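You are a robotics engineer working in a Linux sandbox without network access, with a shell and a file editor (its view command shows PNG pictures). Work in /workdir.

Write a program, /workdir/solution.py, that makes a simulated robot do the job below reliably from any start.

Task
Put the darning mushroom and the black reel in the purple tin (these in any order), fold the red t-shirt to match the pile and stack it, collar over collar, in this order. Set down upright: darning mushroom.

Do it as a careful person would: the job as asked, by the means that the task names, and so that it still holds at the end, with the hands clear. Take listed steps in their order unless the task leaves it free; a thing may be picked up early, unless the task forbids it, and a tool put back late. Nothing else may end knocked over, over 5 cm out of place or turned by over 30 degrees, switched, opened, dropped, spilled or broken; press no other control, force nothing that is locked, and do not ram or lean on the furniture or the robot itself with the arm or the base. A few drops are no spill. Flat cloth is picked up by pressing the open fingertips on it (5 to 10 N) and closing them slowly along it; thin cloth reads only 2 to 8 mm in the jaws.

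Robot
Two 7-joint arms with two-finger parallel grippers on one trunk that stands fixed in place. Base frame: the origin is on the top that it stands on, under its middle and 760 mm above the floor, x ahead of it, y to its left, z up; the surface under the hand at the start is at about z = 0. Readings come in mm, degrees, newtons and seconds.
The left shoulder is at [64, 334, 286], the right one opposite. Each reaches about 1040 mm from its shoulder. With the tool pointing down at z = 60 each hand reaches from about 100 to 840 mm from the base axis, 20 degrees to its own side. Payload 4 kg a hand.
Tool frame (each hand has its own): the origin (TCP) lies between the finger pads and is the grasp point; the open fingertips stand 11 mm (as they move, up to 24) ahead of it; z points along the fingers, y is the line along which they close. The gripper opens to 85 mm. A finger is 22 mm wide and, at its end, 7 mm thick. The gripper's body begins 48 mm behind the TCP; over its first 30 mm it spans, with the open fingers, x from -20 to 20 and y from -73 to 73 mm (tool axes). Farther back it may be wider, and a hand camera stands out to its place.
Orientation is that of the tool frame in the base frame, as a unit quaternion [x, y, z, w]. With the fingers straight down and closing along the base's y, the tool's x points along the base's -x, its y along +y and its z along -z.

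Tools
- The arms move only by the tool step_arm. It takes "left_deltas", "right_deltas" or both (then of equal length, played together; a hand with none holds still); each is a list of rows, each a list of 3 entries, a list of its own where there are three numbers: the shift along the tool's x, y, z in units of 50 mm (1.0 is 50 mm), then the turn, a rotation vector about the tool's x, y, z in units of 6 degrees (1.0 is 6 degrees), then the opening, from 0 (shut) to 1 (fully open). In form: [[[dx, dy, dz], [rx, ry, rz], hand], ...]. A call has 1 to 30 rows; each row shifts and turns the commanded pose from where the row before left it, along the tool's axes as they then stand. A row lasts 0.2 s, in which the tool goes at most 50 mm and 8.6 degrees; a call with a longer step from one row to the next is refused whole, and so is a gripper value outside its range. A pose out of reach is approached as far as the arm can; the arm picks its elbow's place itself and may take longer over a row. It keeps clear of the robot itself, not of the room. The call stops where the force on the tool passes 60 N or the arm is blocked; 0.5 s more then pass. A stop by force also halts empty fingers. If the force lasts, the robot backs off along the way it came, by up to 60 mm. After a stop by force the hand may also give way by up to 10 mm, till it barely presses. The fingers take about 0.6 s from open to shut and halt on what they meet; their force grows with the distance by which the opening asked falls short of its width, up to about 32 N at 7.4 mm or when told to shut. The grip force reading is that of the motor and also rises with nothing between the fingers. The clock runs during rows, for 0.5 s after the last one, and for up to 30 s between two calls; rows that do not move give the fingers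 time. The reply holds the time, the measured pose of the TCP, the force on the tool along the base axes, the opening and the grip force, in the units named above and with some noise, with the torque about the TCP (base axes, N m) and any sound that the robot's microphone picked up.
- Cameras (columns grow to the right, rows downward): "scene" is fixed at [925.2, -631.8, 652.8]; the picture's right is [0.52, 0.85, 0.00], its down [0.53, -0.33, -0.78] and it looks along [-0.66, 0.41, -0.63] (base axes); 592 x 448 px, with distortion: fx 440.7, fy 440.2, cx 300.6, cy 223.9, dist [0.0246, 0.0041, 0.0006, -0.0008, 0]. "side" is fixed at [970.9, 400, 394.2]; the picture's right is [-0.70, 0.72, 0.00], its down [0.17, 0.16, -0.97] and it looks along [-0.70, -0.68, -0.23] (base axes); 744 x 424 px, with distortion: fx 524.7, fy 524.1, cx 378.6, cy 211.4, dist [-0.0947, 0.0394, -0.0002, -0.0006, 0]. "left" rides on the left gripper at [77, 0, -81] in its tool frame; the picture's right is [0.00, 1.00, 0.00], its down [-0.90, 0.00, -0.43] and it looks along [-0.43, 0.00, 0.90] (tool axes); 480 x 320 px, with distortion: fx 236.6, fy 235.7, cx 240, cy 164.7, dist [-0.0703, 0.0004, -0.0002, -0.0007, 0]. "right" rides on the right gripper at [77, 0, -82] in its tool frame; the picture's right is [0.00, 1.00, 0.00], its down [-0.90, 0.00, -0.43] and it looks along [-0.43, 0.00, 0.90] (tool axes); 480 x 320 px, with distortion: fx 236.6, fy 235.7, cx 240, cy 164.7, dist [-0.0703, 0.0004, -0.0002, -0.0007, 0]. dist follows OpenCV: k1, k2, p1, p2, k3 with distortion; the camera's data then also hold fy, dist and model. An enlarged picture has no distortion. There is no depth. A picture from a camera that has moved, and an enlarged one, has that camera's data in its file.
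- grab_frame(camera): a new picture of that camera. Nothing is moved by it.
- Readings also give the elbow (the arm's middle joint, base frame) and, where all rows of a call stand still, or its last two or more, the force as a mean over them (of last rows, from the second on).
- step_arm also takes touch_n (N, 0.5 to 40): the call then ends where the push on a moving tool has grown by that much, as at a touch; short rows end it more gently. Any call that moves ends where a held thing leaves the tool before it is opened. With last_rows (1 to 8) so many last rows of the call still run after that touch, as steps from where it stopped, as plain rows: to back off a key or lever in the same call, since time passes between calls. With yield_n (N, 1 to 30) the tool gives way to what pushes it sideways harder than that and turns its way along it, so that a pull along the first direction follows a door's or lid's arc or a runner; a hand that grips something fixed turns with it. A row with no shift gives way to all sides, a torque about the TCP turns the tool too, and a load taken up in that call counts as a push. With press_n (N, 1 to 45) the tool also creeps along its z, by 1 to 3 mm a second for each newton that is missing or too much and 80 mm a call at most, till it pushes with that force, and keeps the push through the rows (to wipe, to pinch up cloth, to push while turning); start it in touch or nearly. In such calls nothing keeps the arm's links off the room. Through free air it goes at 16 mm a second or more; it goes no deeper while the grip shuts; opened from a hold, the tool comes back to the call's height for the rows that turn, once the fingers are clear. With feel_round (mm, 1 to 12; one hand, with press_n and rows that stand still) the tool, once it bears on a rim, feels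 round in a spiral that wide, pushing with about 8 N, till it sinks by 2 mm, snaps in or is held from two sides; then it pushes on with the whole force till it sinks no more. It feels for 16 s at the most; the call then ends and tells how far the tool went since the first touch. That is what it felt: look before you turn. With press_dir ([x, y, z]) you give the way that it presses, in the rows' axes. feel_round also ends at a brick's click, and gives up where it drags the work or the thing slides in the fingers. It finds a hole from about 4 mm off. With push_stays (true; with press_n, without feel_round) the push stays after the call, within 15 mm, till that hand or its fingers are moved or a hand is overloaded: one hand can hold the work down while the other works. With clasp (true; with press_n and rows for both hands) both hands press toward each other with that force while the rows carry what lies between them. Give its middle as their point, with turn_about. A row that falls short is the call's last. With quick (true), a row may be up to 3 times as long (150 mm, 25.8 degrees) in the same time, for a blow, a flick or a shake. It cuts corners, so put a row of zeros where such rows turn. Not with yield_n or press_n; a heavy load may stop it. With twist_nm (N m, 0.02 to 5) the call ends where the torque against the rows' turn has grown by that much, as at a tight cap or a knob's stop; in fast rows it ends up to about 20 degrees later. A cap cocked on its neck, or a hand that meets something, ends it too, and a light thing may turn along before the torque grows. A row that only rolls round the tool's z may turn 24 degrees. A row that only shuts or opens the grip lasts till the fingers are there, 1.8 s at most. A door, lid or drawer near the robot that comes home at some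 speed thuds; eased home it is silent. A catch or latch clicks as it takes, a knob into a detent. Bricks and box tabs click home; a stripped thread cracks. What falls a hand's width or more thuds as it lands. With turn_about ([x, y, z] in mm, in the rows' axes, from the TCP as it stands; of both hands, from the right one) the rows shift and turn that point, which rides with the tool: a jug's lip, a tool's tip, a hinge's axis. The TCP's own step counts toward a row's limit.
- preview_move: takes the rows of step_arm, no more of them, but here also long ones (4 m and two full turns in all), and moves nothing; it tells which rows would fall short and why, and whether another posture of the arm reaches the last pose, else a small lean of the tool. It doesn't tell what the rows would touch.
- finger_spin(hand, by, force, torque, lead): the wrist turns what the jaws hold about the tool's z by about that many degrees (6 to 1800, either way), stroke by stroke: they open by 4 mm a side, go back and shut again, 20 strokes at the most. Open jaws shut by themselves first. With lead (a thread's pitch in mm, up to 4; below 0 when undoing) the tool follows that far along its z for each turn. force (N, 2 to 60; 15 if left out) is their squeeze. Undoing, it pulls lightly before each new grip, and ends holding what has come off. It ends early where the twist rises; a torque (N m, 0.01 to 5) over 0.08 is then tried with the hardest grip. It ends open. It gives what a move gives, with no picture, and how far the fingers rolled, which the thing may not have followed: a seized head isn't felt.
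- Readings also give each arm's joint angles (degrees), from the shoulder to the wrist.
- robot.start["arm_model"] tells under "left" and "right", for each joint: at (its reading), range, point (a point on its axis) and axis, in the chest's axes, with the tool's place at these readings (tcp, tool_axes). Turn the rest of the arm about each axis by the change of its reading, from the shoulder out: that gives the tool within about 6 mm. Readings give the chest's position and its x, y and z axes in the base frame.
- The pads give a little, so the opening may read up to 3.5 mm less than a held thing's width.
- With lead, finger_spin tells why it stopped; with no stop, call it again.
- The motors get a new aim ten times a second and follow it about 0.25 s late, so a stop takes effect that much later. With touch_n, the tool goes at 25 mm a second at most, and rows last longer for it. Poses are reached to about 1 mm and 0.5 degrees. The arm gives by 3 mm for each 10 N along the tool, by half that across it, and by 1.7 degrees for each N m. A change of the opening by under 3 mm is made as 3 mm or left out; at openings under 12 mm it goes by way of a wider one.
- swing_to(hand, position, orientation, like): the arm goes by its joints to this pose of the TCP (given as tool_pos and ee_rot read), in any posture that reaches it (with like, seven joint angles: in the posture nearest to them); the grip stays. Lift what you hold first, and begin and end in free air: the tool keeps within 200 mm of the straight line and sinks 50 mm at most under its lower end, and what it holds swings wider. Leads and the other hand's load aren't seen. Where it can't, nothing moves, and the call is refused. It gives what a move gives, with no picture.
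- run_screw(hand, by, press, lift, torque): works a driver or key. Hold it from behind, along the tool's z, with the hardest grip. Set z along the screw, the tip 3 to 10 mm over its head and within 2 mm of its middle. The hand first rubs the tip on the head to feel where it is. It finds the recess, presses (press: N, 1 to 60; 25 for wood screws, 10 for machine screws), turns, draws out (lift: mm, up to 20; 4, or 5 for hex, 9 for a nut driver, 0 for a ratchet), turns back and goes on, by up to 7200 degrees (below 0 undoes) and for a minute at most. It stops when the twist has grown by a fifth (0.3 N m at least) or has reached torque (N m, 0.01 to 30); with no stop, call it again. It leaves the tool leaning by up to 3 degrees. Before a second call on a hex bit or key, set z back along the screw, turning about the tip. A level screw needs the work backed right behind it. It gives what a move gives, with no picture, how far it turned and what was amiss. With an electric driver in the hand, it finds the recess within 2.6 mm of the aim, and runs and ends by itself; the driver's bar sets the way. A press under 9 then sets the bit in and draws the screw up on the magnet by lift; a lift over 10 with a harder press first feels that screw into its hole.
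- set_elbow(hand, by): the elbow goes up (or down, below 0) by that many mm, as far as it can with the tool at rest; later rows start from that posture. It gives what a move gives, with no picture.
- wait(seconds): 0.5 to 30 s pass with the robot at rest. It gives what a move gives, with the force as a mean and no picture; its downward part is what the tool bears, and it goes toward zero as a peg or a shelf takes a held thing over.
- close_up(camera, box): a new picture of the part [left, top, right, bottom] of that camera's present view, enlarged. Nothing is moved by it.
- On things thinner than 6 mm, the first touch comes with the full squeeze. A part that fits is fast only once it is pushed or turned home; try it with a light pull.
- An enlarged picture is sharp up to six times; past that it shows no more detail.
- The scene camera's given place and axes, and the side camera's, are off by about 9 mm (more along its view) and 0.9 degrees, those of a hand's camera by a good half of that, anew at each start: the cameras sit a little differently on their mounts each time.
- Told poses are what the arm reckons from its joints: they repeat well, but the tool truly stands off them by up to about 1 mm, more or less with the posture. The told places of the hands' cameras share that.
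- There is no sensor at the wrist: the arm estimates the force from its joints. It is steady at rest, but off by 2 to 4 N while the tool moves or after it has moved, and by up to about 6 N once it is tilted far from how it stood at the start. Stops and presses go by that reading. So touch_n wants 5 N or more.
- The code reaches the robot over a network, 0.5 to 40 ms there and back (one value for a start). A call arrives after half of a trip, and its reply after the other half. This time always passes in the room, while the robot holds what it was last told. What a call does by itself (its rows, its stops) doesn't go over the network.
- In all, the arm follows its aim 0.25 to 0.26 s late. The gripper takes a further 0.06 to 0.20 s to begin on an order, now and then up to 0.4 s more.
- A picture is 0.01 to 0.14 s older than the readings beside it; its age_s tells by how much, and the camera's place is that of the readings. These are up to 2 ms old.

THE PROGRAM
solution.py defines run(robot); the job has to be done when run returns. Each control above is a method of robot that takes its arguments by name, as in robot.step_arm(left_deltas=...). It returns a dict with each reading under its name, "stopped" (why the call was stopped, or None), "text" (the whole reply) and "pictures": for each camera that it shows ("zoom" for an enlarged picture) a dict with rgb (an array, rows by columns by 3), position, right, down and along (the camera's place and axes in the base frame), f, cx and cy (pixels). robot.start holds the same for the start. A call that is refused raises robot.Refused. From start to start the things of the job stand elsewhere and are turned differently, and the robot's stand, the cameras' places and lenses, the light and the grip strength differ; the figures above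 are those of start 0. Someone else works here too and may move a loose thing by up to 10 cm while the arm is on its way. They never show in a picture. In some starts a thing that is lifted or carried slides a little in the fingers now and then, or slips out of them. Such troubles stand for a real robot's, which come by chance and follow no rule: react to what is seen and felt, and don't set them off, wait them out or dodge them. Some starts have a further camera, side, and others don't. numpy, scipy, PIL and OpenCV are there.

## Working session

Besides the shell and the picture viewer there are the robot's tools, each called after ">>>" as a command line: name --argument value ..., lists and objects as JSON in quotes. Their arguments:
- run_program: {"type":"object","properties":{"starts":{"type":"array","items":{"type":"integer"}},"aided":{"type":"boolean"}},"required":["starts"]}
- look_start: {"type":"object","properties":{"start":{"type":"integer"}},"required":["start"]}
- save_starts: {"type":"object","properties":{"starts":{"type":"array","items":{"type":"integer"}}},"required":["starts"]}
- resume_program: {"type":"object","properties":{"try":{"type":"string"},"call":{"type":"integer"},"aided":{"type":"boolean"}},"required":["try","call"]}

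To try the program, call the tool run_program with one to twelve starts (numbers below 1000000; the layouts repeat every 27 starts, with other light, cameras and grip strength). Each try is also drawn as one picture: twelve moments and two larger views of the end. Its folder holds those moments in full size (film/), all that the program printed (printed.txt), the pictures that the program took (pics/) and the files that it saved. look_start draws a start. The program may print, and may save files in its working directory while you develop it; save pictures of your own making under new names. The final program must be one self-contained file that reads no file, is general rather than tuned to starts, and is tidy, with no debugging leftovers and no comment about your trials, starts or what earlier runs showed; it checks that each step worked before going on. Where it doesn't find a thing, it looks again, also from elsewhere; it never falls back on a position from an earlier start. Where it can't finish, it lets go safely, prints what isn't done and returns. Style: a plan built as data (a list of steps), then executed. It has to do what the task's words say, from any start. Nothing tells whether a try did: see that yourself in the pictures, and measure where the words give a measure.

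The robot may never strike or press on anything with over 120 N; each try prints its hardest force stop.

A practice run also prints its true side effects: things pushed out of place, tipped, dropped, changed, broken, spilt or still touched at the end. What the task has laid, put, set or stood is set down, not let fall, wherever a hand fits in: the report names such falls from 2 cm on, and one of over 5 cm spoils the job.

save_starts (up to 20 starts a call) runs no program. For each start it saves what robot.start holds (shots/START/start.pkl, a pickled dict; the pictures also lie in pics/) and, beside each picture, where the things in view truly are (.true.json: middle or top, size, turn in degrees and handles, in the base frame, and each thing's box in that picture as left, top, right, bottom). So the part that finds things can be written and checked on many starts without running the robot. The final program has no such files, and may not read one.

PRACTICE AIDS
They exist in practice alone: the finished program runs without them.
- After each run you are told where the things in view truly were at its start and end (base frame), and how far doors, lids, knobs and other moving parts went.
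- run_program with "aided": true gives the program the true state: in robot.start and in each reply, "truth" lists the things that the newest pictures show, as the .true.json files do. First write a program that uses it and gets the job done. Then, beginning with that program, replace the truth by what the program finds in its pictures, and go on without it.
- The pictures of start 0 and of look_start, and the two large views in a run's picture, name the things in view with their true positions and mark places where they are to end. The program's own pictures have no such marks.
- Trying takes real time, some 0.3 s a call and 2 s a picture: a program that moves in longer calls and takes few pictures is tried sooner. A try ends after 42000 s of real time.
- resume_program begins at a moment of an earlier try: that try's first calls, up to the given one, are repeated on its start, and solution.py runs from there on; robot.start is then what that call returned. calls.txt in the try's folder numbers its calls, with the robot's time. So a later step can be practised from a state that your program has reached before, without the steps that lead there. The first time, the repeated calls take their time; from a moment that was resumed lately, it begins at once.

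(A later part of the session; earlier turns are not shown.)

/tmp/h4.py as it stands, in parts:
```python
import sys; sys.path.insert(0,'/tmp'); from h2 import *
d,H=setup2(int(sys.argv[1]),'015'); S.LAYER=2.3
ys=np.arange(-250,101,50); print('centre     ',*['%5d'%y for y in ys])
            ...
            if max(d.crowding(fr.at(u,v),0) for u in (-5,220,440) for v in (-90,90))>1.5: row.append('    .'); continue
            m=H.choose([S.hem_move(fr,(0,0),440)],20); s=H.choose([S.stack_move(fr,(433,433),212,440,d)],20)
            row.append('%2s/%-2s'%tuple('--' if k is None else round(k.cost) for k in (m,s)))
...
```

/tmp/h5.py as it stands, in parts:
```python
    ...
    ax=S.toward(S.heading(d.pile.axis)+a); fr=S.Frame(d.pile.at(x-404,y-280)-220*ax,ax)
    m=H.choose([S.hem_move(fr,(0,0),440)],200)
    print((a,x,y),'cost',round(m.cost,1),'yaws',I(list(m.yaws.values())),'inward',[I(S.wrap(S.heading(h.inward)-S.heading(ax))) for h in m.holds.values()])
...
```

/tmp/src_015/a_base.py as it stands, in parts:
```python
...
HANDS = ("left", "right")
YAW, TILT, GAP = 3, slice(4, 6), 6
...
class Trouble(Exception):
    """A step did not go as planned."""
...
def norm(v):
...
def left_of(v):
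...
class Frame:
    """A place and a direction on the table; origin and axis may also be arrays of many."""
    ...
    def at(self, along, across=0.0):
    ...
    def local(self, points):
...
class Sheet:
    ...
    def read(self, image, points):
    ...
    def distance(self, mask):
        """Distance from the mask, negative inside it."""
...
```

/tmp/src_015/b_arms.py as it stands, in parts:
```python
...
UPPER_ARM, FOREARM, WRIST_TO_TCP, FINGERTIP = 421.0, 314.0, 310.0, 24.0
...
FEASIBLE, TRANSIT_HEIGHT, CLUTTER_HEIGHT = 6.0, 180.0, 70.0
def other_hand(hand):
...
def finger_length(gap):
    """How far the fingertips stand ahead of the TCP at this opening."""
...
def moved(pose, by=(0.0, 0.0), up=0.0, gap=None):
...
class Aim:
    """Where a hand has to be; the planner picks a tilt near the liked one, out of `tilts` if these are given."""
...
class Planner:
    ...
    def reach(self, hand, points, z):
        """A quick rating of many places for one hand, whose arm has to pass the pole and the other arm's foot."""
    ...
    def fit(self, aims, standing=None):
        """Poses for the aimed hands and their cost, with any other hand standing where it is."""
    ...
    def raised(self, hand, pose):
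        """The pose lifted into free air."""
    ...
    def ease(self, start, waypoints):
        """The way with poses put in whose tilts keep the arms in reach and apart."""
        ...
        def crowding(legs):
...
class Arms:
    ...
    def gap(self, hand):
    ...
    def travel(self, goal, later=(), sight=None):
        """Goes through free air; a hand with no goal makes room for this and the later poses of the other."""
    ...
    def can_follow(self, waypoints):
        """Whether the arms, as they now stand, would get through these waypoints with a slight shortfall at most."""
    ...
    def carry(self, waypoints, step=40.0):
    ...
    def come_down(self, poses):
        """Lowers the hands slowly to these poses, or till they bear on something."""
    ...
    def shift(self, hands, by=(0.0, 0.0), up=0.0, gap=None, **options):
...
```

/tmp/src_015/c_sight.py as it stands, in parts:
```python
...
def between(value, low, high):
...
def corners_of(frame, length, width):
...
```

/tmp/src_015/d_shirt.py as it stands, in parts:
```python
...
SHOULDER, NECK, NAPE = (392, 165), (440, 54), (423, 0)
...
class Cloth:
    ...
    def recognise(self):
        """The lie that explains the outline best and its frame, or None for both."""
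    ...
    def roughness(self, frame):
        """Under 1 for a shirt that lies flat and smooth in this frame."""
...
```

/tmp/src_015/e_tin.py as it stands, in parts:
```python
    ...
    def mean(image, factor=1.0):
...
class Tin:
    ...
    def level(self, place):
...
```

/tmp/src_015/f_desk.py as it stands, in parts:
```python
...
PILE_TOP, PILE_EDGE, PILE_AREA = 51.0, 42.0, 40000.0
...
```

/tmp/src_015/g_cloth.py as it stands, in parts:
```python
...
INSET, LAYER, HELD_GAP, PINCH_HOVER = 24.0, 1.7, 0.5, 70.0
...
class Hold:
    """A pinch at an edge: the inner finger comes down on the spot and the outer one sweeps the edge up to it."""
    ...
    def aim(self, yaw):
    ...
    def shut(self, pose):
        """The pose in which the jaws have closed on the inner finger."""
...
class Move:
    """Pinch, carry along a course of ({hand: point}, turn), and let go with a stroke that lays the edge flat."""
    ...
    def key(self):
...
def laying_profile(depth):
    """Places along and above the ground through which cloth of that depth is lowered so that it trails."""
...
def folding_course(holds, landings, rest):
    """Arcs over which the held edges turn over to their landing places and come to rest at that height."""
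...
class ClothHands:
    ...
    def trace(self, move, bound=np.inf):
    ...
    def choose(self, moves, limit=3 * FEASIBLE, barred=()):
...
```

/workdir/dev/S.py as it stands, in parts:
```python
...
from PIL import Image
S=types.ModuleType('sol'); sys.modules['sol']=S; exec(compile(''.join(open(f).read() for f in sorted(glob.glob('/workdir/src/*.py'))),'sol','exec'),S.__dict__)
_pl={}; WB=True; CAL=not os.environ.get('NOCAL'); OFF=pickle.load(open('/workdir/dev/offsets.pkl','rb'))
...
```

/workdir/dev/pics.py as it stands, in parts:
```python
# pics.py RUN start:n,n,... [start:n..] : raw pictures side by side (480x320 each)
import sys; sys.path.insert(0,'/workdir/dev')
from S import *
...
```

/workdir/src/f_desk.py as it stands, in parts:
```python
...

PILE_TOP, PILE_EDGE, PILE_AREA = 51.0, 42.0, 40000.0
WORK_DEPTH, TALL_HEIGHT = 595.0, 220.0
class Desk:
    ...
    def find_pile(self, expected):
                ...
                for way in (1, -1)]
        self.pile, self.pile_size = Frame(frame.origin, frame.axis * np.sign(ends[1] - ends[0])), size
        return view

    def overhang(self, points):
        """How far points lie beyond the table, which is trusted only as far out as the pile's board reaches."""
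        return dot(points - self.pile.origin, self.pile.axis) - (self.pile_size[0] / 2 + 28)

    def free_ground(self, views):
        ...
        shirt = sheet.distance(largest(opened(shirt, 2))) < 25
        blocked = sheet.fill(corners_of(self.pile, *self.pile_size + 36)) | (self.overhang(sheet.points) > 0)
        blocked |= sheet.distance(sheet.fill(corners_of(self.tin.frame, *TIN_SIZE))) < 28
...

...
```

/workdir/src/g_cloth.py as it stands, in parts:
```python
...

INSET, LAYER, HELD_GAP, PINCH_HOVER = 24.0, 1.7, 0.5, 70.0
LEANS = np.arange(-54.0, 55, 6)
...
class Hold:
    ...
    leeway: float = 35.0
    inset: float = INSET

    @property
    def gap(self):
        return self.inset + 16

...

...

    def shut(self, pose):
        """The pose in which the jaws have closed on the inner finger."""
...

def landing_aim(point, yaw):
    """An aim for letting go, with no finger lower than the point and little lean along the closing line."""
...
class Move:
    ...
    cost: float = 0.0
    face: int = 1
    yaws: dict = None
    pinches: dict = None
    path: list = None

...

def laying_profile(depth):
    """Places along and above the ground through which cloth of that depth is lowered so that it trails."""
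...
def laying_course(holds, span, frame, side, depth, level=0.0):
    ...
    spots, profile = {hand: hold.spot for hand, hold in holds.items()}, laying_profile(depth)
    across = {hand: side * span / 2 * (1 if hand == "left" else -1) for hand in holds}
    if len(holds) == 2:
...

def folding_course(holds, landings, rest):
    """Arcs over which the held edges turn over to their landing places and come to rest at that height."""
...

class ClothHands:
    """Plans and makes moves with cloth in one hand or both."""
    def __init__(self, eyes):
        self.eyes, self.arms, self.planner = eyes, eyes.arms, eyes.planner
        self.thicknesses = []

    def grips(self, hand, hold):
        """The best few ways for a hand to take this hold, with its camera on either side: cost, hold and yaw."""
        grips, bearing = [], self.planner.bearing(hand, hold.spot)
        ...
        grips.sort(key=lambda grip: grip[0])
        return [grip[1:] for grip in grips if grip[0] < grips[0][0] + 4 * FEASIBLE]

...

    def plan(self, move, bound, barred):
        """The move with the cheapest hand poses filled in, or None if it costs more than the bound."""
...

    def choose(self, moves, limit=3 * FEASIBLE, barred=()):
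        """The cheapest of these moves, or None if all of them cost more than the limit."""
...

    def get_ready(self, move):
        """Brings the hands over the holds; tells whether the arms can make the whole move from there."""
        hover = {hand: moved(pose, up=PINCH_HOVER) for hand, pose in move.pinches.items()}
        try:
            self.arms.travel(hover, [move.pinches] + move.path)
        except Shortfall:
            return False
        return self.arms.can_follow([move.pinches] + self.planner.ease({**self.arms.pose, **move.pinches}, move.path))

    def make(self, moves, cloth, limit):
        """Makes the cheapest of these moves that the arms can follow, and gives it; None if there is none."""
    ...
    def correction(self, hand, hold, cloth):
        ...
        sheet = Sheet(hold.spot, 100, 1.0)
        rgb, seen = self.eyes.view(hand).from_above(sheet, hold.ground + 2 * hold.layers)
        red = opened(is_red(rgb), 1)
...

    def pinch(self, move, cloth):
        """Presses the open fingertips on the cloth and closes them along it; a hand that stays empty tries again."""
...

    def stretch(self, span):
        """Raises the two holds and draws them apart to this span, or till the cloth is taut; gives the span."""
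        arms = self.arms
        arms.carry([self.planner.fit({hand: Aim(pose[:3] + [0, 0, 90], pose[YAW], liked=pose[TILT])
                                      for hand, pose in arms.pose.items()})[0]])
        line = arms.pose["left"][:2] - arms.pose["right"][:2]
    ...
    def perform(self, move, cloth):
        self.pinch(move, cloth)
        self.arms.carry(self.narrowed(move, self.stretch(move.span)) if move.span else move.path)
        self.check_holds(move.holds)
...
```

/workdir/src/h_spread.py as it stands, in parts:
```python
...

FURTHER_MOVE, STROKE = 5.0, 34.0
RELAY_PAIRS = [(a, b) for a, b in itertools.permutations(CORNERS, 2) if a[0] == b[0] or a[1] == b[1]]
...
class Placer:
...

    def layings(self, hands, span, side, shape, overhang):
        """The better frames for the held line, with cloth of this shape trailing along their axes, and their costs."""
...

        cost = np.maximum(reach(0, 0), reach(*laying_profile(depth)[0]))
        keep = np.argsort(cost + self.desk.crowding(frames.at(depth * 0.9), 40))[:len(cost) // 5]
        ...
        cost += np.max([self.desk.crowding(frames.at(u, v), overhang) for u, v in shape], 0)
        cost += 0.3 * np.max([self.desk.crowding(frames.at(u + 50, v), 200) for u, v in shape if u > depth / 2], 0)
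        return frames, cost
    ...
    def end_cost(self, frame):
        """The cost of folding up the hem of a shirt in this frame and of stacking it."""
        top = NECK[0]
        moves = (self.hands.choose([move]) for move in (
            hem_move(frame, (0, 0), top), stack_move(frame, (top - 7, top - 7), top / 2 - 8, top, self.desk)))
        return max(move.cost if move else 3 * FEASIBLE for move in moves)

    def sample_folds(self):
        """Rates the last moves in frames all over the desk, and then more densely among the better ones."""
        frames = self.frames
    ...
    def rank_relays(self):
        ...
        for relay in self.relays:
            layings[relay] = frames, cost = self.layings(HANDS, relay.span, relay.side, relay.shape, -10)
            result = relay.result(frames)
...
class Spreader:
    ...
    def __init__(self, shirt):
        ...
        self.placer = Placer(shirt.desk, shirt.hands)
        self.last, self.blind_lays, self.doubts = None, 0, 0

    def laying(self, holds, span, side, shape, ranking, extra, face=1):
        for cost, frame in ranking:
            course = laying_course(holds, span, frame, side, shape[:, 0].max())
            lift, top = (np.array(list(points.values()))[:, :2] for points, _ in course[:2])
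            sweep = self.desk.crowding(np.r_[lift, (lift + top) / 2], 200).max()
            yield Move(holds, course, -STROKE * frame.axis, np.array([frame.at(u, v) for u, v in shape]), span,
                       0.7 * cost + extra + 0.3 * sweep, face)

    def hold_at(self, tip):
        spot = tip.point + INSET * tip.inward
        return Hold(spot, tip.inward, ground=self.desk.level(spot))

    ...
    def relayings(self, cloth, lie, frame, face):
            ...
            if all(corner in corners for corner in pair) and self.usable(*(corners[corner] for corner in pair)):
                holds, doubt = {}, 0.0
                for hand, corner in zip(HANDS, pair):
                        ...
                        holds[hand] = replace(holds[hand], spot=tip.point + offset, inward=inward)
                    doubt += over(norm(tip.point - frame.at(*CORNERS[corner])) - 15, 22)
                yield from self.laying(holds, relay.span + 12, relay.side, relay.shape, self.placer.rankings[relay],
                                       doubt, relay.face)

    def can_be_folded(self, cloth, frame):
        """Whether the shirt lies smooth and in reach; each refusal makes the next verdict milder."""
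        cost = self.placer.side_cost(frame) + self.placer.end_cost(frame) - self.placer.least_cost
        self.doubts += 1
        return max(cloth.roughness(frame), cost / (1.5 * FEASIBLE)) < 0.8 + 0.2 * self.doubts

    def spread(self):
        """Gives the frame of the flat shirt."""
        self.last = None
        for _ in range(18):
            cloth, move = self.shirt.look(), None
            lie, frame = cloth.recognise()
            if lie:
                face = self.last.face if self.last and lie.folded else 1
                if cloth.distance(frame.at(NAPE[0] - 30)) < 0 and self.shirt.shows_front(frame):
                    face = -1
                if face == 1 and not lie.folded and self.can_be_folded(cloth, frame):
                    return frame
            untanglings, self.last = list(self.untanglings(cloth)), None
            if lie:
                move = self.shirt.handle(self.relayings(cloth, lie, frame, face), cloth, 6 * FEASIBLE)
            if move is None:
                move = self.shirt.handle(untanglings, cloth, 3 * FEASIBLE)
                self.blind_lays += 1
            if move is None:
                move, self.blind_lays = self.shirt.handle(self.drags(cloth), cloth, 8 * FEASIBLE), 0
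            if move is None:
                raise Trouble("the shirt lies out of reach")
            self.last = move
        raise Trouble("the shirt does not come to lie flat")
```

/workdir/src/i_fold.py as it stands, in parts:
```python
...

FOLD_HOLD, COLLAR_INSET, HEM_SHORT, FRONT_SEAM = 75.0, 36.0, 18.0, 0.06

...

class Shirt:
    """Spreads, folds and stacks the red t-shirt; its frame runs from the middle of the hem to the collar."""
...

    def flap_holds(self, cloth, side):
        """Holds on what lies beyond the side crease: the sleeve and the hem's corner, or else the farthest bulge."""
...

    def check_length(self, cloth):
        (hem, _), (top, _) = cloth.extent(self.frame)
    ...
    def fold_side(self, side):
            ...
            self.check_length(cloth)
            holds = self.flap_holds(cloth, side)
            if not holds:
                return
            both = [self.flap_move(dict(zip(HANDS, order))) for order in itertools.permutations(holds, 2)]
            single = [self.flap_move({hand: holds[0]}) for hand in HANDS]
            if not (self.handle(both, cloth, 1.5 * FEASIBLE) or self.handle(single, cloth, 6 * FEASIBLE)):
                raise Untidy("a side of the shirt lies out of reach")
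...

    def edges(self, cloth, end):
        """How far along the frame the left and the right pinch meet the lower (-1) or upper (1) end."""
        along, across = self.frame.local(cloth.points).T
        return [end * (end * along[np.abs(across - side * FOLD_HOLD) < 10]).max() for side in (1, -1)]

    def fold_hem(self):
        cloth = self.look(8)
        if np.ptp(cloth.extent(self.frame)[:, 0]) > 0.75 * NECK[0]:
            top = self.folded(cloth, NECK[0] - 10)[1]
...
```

```bash
cd /workdir; cat dev/ed.py; cat > /tmp/ed1.py <<'E'
import sys; sys.path.insert(0,'/workdir/dev')
def sub(f,a,b):
    p='/workdir/src/'+f+'.py'; s=open(p).read(); assert s.count(a)==1,(f,a,s.count(a)); open(p,'w').write(s.replace(a,b))
def cut(f,a,z,b):
    p='/workdir/src/'+f+'.py'; s=open(p).read(); assert s.count(a)==1,(f,a,s.count(a)); i=s.index(a); j=s.index(z,i) if z else len(s); open(p,'w').write(s[:i]+b+s[j:])
E
cat > /tmp/c1.py <<'E'
exec(open('/tmp/ed1.py').read())
g='g_cloth'
sub(g,"INSET, LAYER, HELD_GAP, PINCH_HOVER = 24.0, 1.7, 0.5, 70.0","INSET, LAYER, HELD_GAP, PINCH_HOVER, IN_TURN = 24.0, 2.5, 0.5, 70.0, 2.5")
sub(g,"""    inset: float = INSET

""","""    inset: float = INSET
    least_gap: float = HELD_GAP

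""")
cut(g,"    def shut(self, pose):","def landing_aim",'''    def closing(self, pose, share):
        """The pose part way through shutting on the inner finger, with the outer one kept down on the ground."""
        rise = (FINGERTIP - finger_length(self.gap)) * share ** 2 + (0.5 - 0.15 * LAYER * (self.layers - 2)) * share
        return moved(pose, share * (self.gap / 2 - 2) * self.inward, rise, (1 - share) * self.gap)


''')
sub(g,'''    face: int = 1
    yaws: dict = None
    pinches: dict = None
''','''    relay: object = None
    yaws: dict = None
    pinches: list = None
''')
cut(g,"def laying_profile(depth):","    across = {hand: side * span",'''def laying_profile(depth, run_up):
    """Places along and above the ground through which cloth of that depth is lowered so that it trails."""
    return ((depth + 75 + run_up, depth + 36), (depth - 25 + 0.9 * run_up, depth - 20),
            (0.6 * depth + 0.2 * run_up, 0.6 * depth), (50, 48), (0, 10))


def laying_course(holds, span, frame, side, depth, run_up, level=0.0):
    """Lifts the cloth till it hangs, and lowers it while moving, so that it trails along the frame's axis."""
    spots, profile = {hand: hold.spot for hand, hold in holds.items()}, laying_profile(depth, run_up)
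''')
cut(g,"def folding_course(holds","class ClothHands",'''def folding_course(holds, landings):
    """Arcs over which the held edges turn over to their landing points."""
    course = []
    for angle in np.radians([35, 70, 110, 145, 180]):
        share, points = (1 - np.cos(angle)) / 2, {}
        for hand, hold in holds.items():
            start = np.r_[hold.spot, 4]
            way = landings[hand] - start
            points[hand] = start + share * way + [0, 0, (6 + 0.35 * norm(way)) * np.sin(angle)]
        course.append((points, 0.0))
    return course


def hovering(hands, poses, up=PINCH_HOVER):
    """The poses with these hands raised."""
    return {hand: moved(pose, up=up * (hand in hands)) for hand, pose in poses.items()}


''')
sub(g,"        self.thicknesses = []\n","        self.thicknesses, self.missed, self.moves_made = [], [], 0\n")
cut(g,"    def plan(self, move, bound, barred):","    def choose(",'''    def pinches(self, holds, yaws):
        """The cost and the list of (hands, poses) for taking the holds at once or, where it is tight, in turn."""
        aims = {hand: hold.aim(yaws[hand]) for hand, hold in holds.items()}
        poses, cost = self.planner.fit(aims)
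        options = [(cost, [(list(holds), poses)])]
        for order in itertools.permutations(holds, 2) if cost > IN_TURN + 1 else ():
            fits = []
            for hand, height in zip(order, (PINCH_HOVER + 20, 26)):
                idle = other_hand(hand)
                leaning = Aim(np.r_[holds[idle].spot, holds[idle].ground + height], yaws[idle],
                              holds[idle].gap * (idle == order[1]))
                fits.append(self.planner.fit({hand: aims[hand], idle: leaning}))
            options.append((IN_TURN + fits[0][1] + fits[1][1], [([hand], fit[0]) for hand, fit in zip(order, fits)]))
        return min(options, key=lambda option: option[0])

    def plan(self, move, bound, barred):
        """The move with the cheapest hand poses filled in, or None if it costs more than the bound."""
        best = None
        base = move.cost + 8 * sum(norm(hold.spot - spot) < 30 for hold in move.holds.values() for spot in self.missed)
        for grips in itertools.product(*(self.grips(hand, hold) for hand, hold in move.holds.items())):
            alone, turning, holds, yaws = (dict(zip(move.holds, values)) for values in zip(*grips))
            option = replace(move, holds=holds, yaws=yaws)
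            if base + sum(alone.values()) < bound and option.key() not in barred:
                cost, option.pinches = self.pinches(holds, yaws)
                cost += base + sum(turning.values())
                option.path, worst = self.trace(option, bound - cost)
                if cost + worst < bound:
                    bound = option.cost = cost + worst
                    best = option
        return best

''')
sub(g,'''with its camera on either side: cost, hold and yaw."""''','''with its camera on either side.

        Each is its whole cost, the part of it that is due to turning the hold, the hold and the yaw.
        """''')
sub(g,"        return [grip[1:] for grip in grips if","        return [grip for grip in grips if")
cut(g,"    def get_ready(self, move):","    def make(",'''    def get_ready(self, move):
        """Brings the hands over the holds; tells whether the arms can make the whole move from there."""
        way = [poses for hands, pinch in move.pinches for poses in (hovering(hands, pinch), pinch)] + move.path
        try:
            self.arms.travel(way[0], way[1:])
        except Shortfall:
            return False
        return self.arms.can_follow(way[1:2] + self.planner.ease({**self.arms.pose, **way[1]}, way[2:]))

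''')
sub(g,"hold.ground + 2 * hold.layers)","hold.ground + min(2 * hold.layers, 6))")
cut(g,"    def pinch(self, move, cloth):","    def stretch(",'''    def pinch(self, holds, poses, cloth):
        """Presses the open fingertips on the cloth and closes them along it; a hand with too little tries again."""
        arms = self.arms
        poses = {hand: moved(poses[hand], self.correction(hand, hold, cloth)) for hand, hold in holds.items()}
        arms.move(hovering(poses, poses, 55), hovering(poses, poses, 38))
        for least_force in (6, 11, 16):
            arms.come_down(poses)
            forces = {hand: arms.force(hand)[2] for hand in poses}
            pressed = {hand: moved(arms.pose[hand], up=0.3 * (force - np.clip(force, least_force, least_force + 6)))
                       for hand, force in forces.items()}
            arms.move(*({hand: holds[hand].closing(pose, share) for hand, pose in pressed.items()}
                        for share in np.linspace(0, 1, 7)))
            poses = {hand: moved(pose, 5 * holds[hand].inward) for hand, pose in poses.items()
                     if arms.gap(hand) < holds[hand].least_gap}
            if not poses:
                return
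            arms.shift(poses, gap=18)
            arms.move(hovering(poses, poses, 12), rows=2)
        self.missed += [holds[hand].spot for hand in poses]
        raise Trouble("the cloth does not come into the fingers")

''')
sub(g,'''        arms.carry([self.planner.fit({hand: Aim(pose[:3] + [0, 0, 90], pose[YAW], liked=pose[TILT])
                                      for hand, pose in arms.pose.items()})[0]])''','''        height = max(pose[2] for pose in arms.pose.values()) + 80
        arms.carry([self.planner.fit({hand: Aim(np.r_[pose[:2], height], pose[YAW], liked=pose[TILT])
                                      for hand, pose in arms.pose.items()})[0]])''')
sub(g,'''        self.pinch(move, cloth)
''','''        for index, (hands, poses) in enumerate(move.pinches):
            if index:
                self.arms.carry([hovering(hands, poses)])
            self.pinch({hand: move.holds[hand] for hand in hands}, poses, cloth)
        self.thicknesses, self.missed = [self.arms.gap(hand) for hand in move.holds], []
        self.moves_made += 1
''')

h='h_spread'
sub(h,"FURTHER_MOVE, STROKE = 5.0, 34.0","FURTHER_MOVE, STROKE, RUN_UP, MOST_MOVES = 5.0, 34.0, 100.0, 50")
sub(h,"def layings(self, hands, span, side, shape, overhang):","def layings(self, hands, span, side, shape, overhang, run_up=0.0):")
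sub(h,"reach(*laying_profile(depth)[0]))","reach(*laying_profile(depth, run_up)[0]))")
sub(h,"cost += 0.3 * np.max([self.desk.crowding(frames.at(u + 50, v), 200) for u, v in shape if u > depth / 2], 0)",
"cost += 0.3 * np.max([self.desk.crowding(frames.at(u + 40 + 0.5 * run_up, v), 250)\n                              for u, v in shape if u > depth / 2], 0)")
sub(h,"relay.side, relay.shape, -10)","relay.side, relay.shape, -10, RUN_UP)")
cut(h,"        top = NECK[0]\n        moves = (self","    def sample_folds",'''        top = NECK[0]
        hem, shoulders = ([(along, side * FOLD_HOLD) for side in (1, -1)] for along in (0, top - 7))
        moves = (self.hands.choose([move]) for move in (
            hem_move(frame, hem, top), stack_move(frame, shoulders, top / 2 - 8, top, self.desk)))
        return max(move.cost if move else 5 * FEASIBLE for move in moves)

''')
sub(h,"self.last, self.blind_lays, self.doubts = None, 0, 0","self.last, self.blind_lays, self.doubts, self.tried = None, 0, 0, []")
sub(h,"ranking, extra, face=1):","ranking, extra, relay=None):")
sub(h,"side, shape[:, 0].max())\n            lift","side, shape[:, 0].max(), RUN_UP if relay else 0)\n            lift")
sub(h,"0.3 * sweep, face)","0.3 * sweep, relay)")
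sub(h,"return Hold(spot, tip.inward, ground=self.desk.level(spot))","return Hold(spot, tip.inward, 3, self.desk.level(spot))")
sub(h,"holds, doubt = {}, 0.0","holds, doubt = {}, 2.0 * self.tried.count(set(relay.pair)) ** 2")
sub(h,"- 15, 22)","- 15, 16)")
sub(h,"doubt, relay.face)","doubt, relay)")
cut(h,"        cost = self.placer.side_cost(frame) + self.placer.end_cost(frame) -","",'''        cost = self.placer.side_cost(frame) + self.placer.end_cost(frame)
        self.doubts = min(self.doubts + 1, 8)
        return max(cloth.roughness(frame), cost / (2.6 * FEASIBLE)) < 0.8 + 0.08 * self.doubts

    def spread(self):
        """Gives the frame of the flat shirt."""
        self.last = None
        while self.hands.moves_made < MOST_MOVES:
            cloth, move = self.shirt.look(), None
            lie, frame = cloth.recognise()
            if lie:
                face = self.last.relay.face if lie.folded and self.last and self.last.relay else 1
                if cloth.distance(frame.at(NAPE[0] - 30)) < 0 and self.shirt.shows_front(frame):
                    face = -1
                if face == 1 and not lie.folded and self.can_be_folded(cloth, frame):
                    self.tried = []
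                    return frame
            untanglings, self.last = list(self.untanglings(cloth)), None
            if lie:
                move = self.shirt.handle(self.relayings(cloth, lie, frame, face), cloth, 6 * FEASIBLE)
                self.tried += [set(move.relay.pair)] if move else []
            if move is None:
                move = self.shirt.handle(untanglings, cloth, 3 * FEASIBLE)
                self.blind_lays += 1
            if move is None:
                move, self.blind_lays, self.tried = self.shirt.handle(self.drags(cloth), cloth, 8 * FEASIBLE), 0, []
            if move is None:
                raise Trouble("the shirt lies out of reach")
            self.last = move
        raise Trouble("the shirt does not come to lie flat")


''')

i='i_fold'
cut(i,"FOLD_HOLD, COLLAR_INSET","class Shirt:",'''FOLD_HOLD, COLLAR_INSET, HEM_SHORT, FOLD_SLACK, FRONT_SEAM = 73.0, 36.0, 18.0, 6.0, 0.06


def hem_move(frame, edges, top):
    """Turns the hem, which the hands meet at these places of the frame, over to just short of the top."""
    holds, landings, half = {}, {}, (edges[0][1] - edges[1][1]) / 2
    for hand, (along, across), side in zip(HANDS, edges, (1, -1)):
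        holds[hand] = Hold(frame.at(along + INSET, across), frame.axis, 4, leeway=20, least_gap=2.2)
        landings[hand] = np.r_[frame.at(top - HEM_SHORT - INSET, side * half), 22]
    return Move(holds, folding_course(holds, landings), STROKE * frame.axis)


def stack_move(frame, edges, crease, top, desk, face=1):
    """Lifts the folded shirt by its shoulders and its hem and lays it face up on the pile, the crease first."""
    holds, pile, ground = {}, desk.pile, desk.level(frame.at(top - 100))
    for hand, (along, across) in zip(HANDS, edges[::face]):
        holds[hand] = Hold(frame.at(along - COLLAR_INSET, across), -frame.axis, 8, ground, 15, COLLAR_INSET, 5.0)
    along, across = np.mean(edges, 0)
    depth = along - COLLAR_INSET - crease
    line = Frame(pile.at((top - crease) / 2 - depth, face * across), pile.axis)
    course = laying_course(holds, edges[0][1] - edges[1][1], line, 1, depth, 30, PILE_TOP + 10)
    return Move(holds, course, -(STROKE + 8) * pile.axis, corners_of(pile, *desk.pile_size))


''')
cut(i,"    def flap_holds(self","    def check_length",'''    def crease(self, cloth, side):
        """How far from the middle this side is to be creased, given how wide the other side has come out."""
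        half = self.desk.pile_size[1] / 2
        along, across = (self.frame.local(cloth.outline) * [1, -side]).T
        other = np.median(across[between(along, 100, 370) & (across > 0)])
        return half + (np.clip(half - other, -5, 10) if other < half + 30 else 0)

    def flap_holds(self, cloth, side, crease):
        """Holds on what lies beyond the side crease: the sleeve and the hem's corner, or else the farthest bulge."""
        along, across = (self.frame.local(cloth.outline) * [1, side]).T
        beyond = across - crease

        def hold(u):
            edge = across[np.abs(along - u) < 7].max()
            return Hold(self.frame.at(u, side * (edge - INSET + 2)), -side * left_of(self.frame.axis), 3)

        if beyond.max() < 17:
            return []
        corner = (across - along).argmax()
        sleeve = np.where(along > 240, across - 0.2 * np.abs(along - 325), 0).argmax()
        if beyond[corner] > 25 and beyond[sleeve] > 25:
            return [hold(along[sleeve]), hold(along[corner] + 15)]
        farthest = along[beyond > beyond.max() - 4]
        return [hold(max(np.median(farthest), along[corner] + 15))]

    def flap_move(self, holds, crease):
        """Turns the holds over the crease; a sleeve lands higher, as it comes to lie on more cloth."""
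        landings, crease = {}, crease + FOLD_SLACK
        for hand, hold in holds.items():
            along, across = self.frame.local(hold.spot)
            place = self.frame.at(along, np.sign(across) * (crease - max(abs(across) - crease, 16)))
            landings[hand] = np.r_[place, 23 if along > 240 else 15]
        return Move(holds, folding_course(holds, landings), STROKE * next(iter(holds.values())).inward)

''')
sub(i,'''            holds = self.flap_holds(cloth, side)
''','''            crease = self.crease(cloth, side)
            holds = self.flap_holds(cloth, side, crease)
''')
sub(i,"dict(zip(HANDS, order))) for order","dict(zip(HANDS, order)), crease) for order")
sub(i,"self.flap_move({hand: holds[0]})","self.flap_move({hand: holds[0]}, crease)")
sub(i,"cloth, 1.5 * FEASIBLE)","cloth, 2.5 * FEASIBLE)")
cut(i,"    def edges(self, cloth, end):","    def fold_hem",'''    def edges(self, cloth, end):
        """Where in the frame the left and the right pinch meet the lower (-1) or the upper (1) end."""
        along, across = self.frame.local(cloth.points).T
        near_end = between((end * along).max() - end * along, 30, 60)
        places = [side * min(np.percentile(side * across[near_end], 98) - 16, FOLD_HOLD) for side in (1, -1)]
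        return [(end * (end * along[np.abs(across - place) < 6]).max(), place) for place in places]

''')
sub('f_desk',"np.sign(ends[1] - ends[0])), size\n","np.sign(ends[1] - ends[0])), size + PILE_RIM\n")
sub('f_desk',"PILE_TOP, PILE_EDGE, PILE_AREA = 51.0, 42.0, 40000.0","PILE_TOP, PILE_EDGE, PILE_RIM, PILE_AREA = 51.0, 42.0, 8.0, 40000.0")
sub('f_desk',"(self.pile_size[0] / 2 + 28)","(self.pile_size[0] / 2 + 26)")
sub('f_desk',"self.pile_size + 36","self.pile_size + 30")
E
python3 /tmp/c1.py; grep -h DESK runs/015*/log.txt | cut -c1-80; sed -i 's/S.hem_move(fr,(0,0),440)/S.hem_move(fr,[(0,73),(0,-73)],440)/; s/(433,433)/[(433,73),(433,-73)]/; s/; S.LAYER=2.3//' /tmp/h4.py /tmp/h5.py; sed -i 's/(0,0),440/[(0,73),(0,-73)],440/; s/(433,433)/[(433,73),(433,-73)]/' /tmp/h3.py
(python3 /tmp/h4.py 1 280,310,340 > /tmp/o1 & python3 /tmp/h4.py 0 200,250,300 > /tmp/o0; wait; python3 /tmp/h4.py 11 270,310 > /tmp/o11); for i in 1 0 11; do echo start $i; grep -E "[0-9]/[ 0-9]|centre" /tmp/o$i; done
```

```text
def sub(f,a,b):
    f='/workdir/'+f; s=open(f).read(); assert s.count(a)==1,(f,s.count(a),a); open(f,'w').write(s.replace(a,b))
def cut(f,a,b,new):
    f='/workdir/'+f; s=open(f).read(); i=s.index(a); j=s.index(b,i) if b else len(s); open(f,'w').write(s[:i]+new+s[j:])
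DESK [446, -12] 45 [218, 180] true [441.0, -11.0, 40.0] 136.0 places 956
DESK [406, 284] 2 [214, 177] true [404.0, 280.0, 40.0] 91.0 places 972
DESK [413, 78] 5 [215, 177] true [410.0, 73.0, 40.0] 93.0 places 748
DESK [446, -12] 47 [215, 180] true [441.0, -11.0, 40.0] 136.0 places 999
DESK [406, 277] 2 [215, 179] true [404.0, 280.0, 40.0] 91.0 places 938
DESK [405, 261] 2 [215, 175] true [405.0, 260.0, 40.0] 91.0 places 863
DESK [453, -6] 47 [216, 178] true [446.0, -8.0, 40.0] 135.0 places 999
DESK [426, 12] 49 [215, 178] true [424.0, 10.0, 40.0] 138.0 places 1243
DESK [406, 284] 3 [214, 179] true [404.0, 280.0, 40.0] 91.0 places 991
DESK [408, 277] 1 [213, 178] true [404.0, 280.0, 40.0] 91.0 places 991
DESK [410, 279] 2 [216, 177] true [404.0, 280.0, 40.0] 91.0 places 950
DESK [447, -9] 45 [214, 178] true [443.0, -7.0, 40.0] 134.0 places 866
start 1
centre       -250  -200  -150  -100   -50     0    50   100
a -90 x 340     . 12/-- 10/-- 19/15     .     .     .     .
a -24 x 280 19/4  --/3  --/2  --/1      .     .     .     .
a -24 x 310 12/5  19/4  16/3  --/2  --/1      .     .     .
a  20 x 310 --/1  --/1  15/1  15/1  15/1  20/2      .     .
a  42 x 280     .     . --/1  16/1      .     .     .     .
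a  42 x 310     .     . --/1   7/1   4/7      .     .     .
a  64 x 280 --/2  --/2  --/2   9/10     .     .     .     .
a  64 x 310 --/2  --/2  15/3   4/10     .     .     .     .
a  64 x 340     . --/3  10/4   5/8      .     .     .     .
start 0
centre       -250  -200  -150  -100   -50     0    50   100
a -24 x 200 --/-- --/-- 17/-- 18/11 --/6  --/4  --/2      .
a -24 x 250     . --/--  8/--  3/--  3/17 13/7  13/6      .
a  -2 x 200 --/-- --/11 --/7  --/6  --/4  11/4      .     .
a  -2 x 250 --/-- 11/15  5/10  3/9   3/8   3/7   5/7      .
a  -2 x 300 --/-- 10/--  6/18  3/15  2/14  3/12 14/12     .
a  20 x 250 --/9  --/7  --/6  --/7   7/6   9/10     .     .
a  20 x 300 --/12 --/9  --/9  11/9   7/9   6/--     .     .
start 11
centre       -250  -200  -150  -100   -50     0    50   100
a -24 x 310 14/--  9/-- 15/--     . 15/5      .     .     .
a  -2 x 310 --/4  --/3  15/2  13/1  19/1      . --/1      .
```

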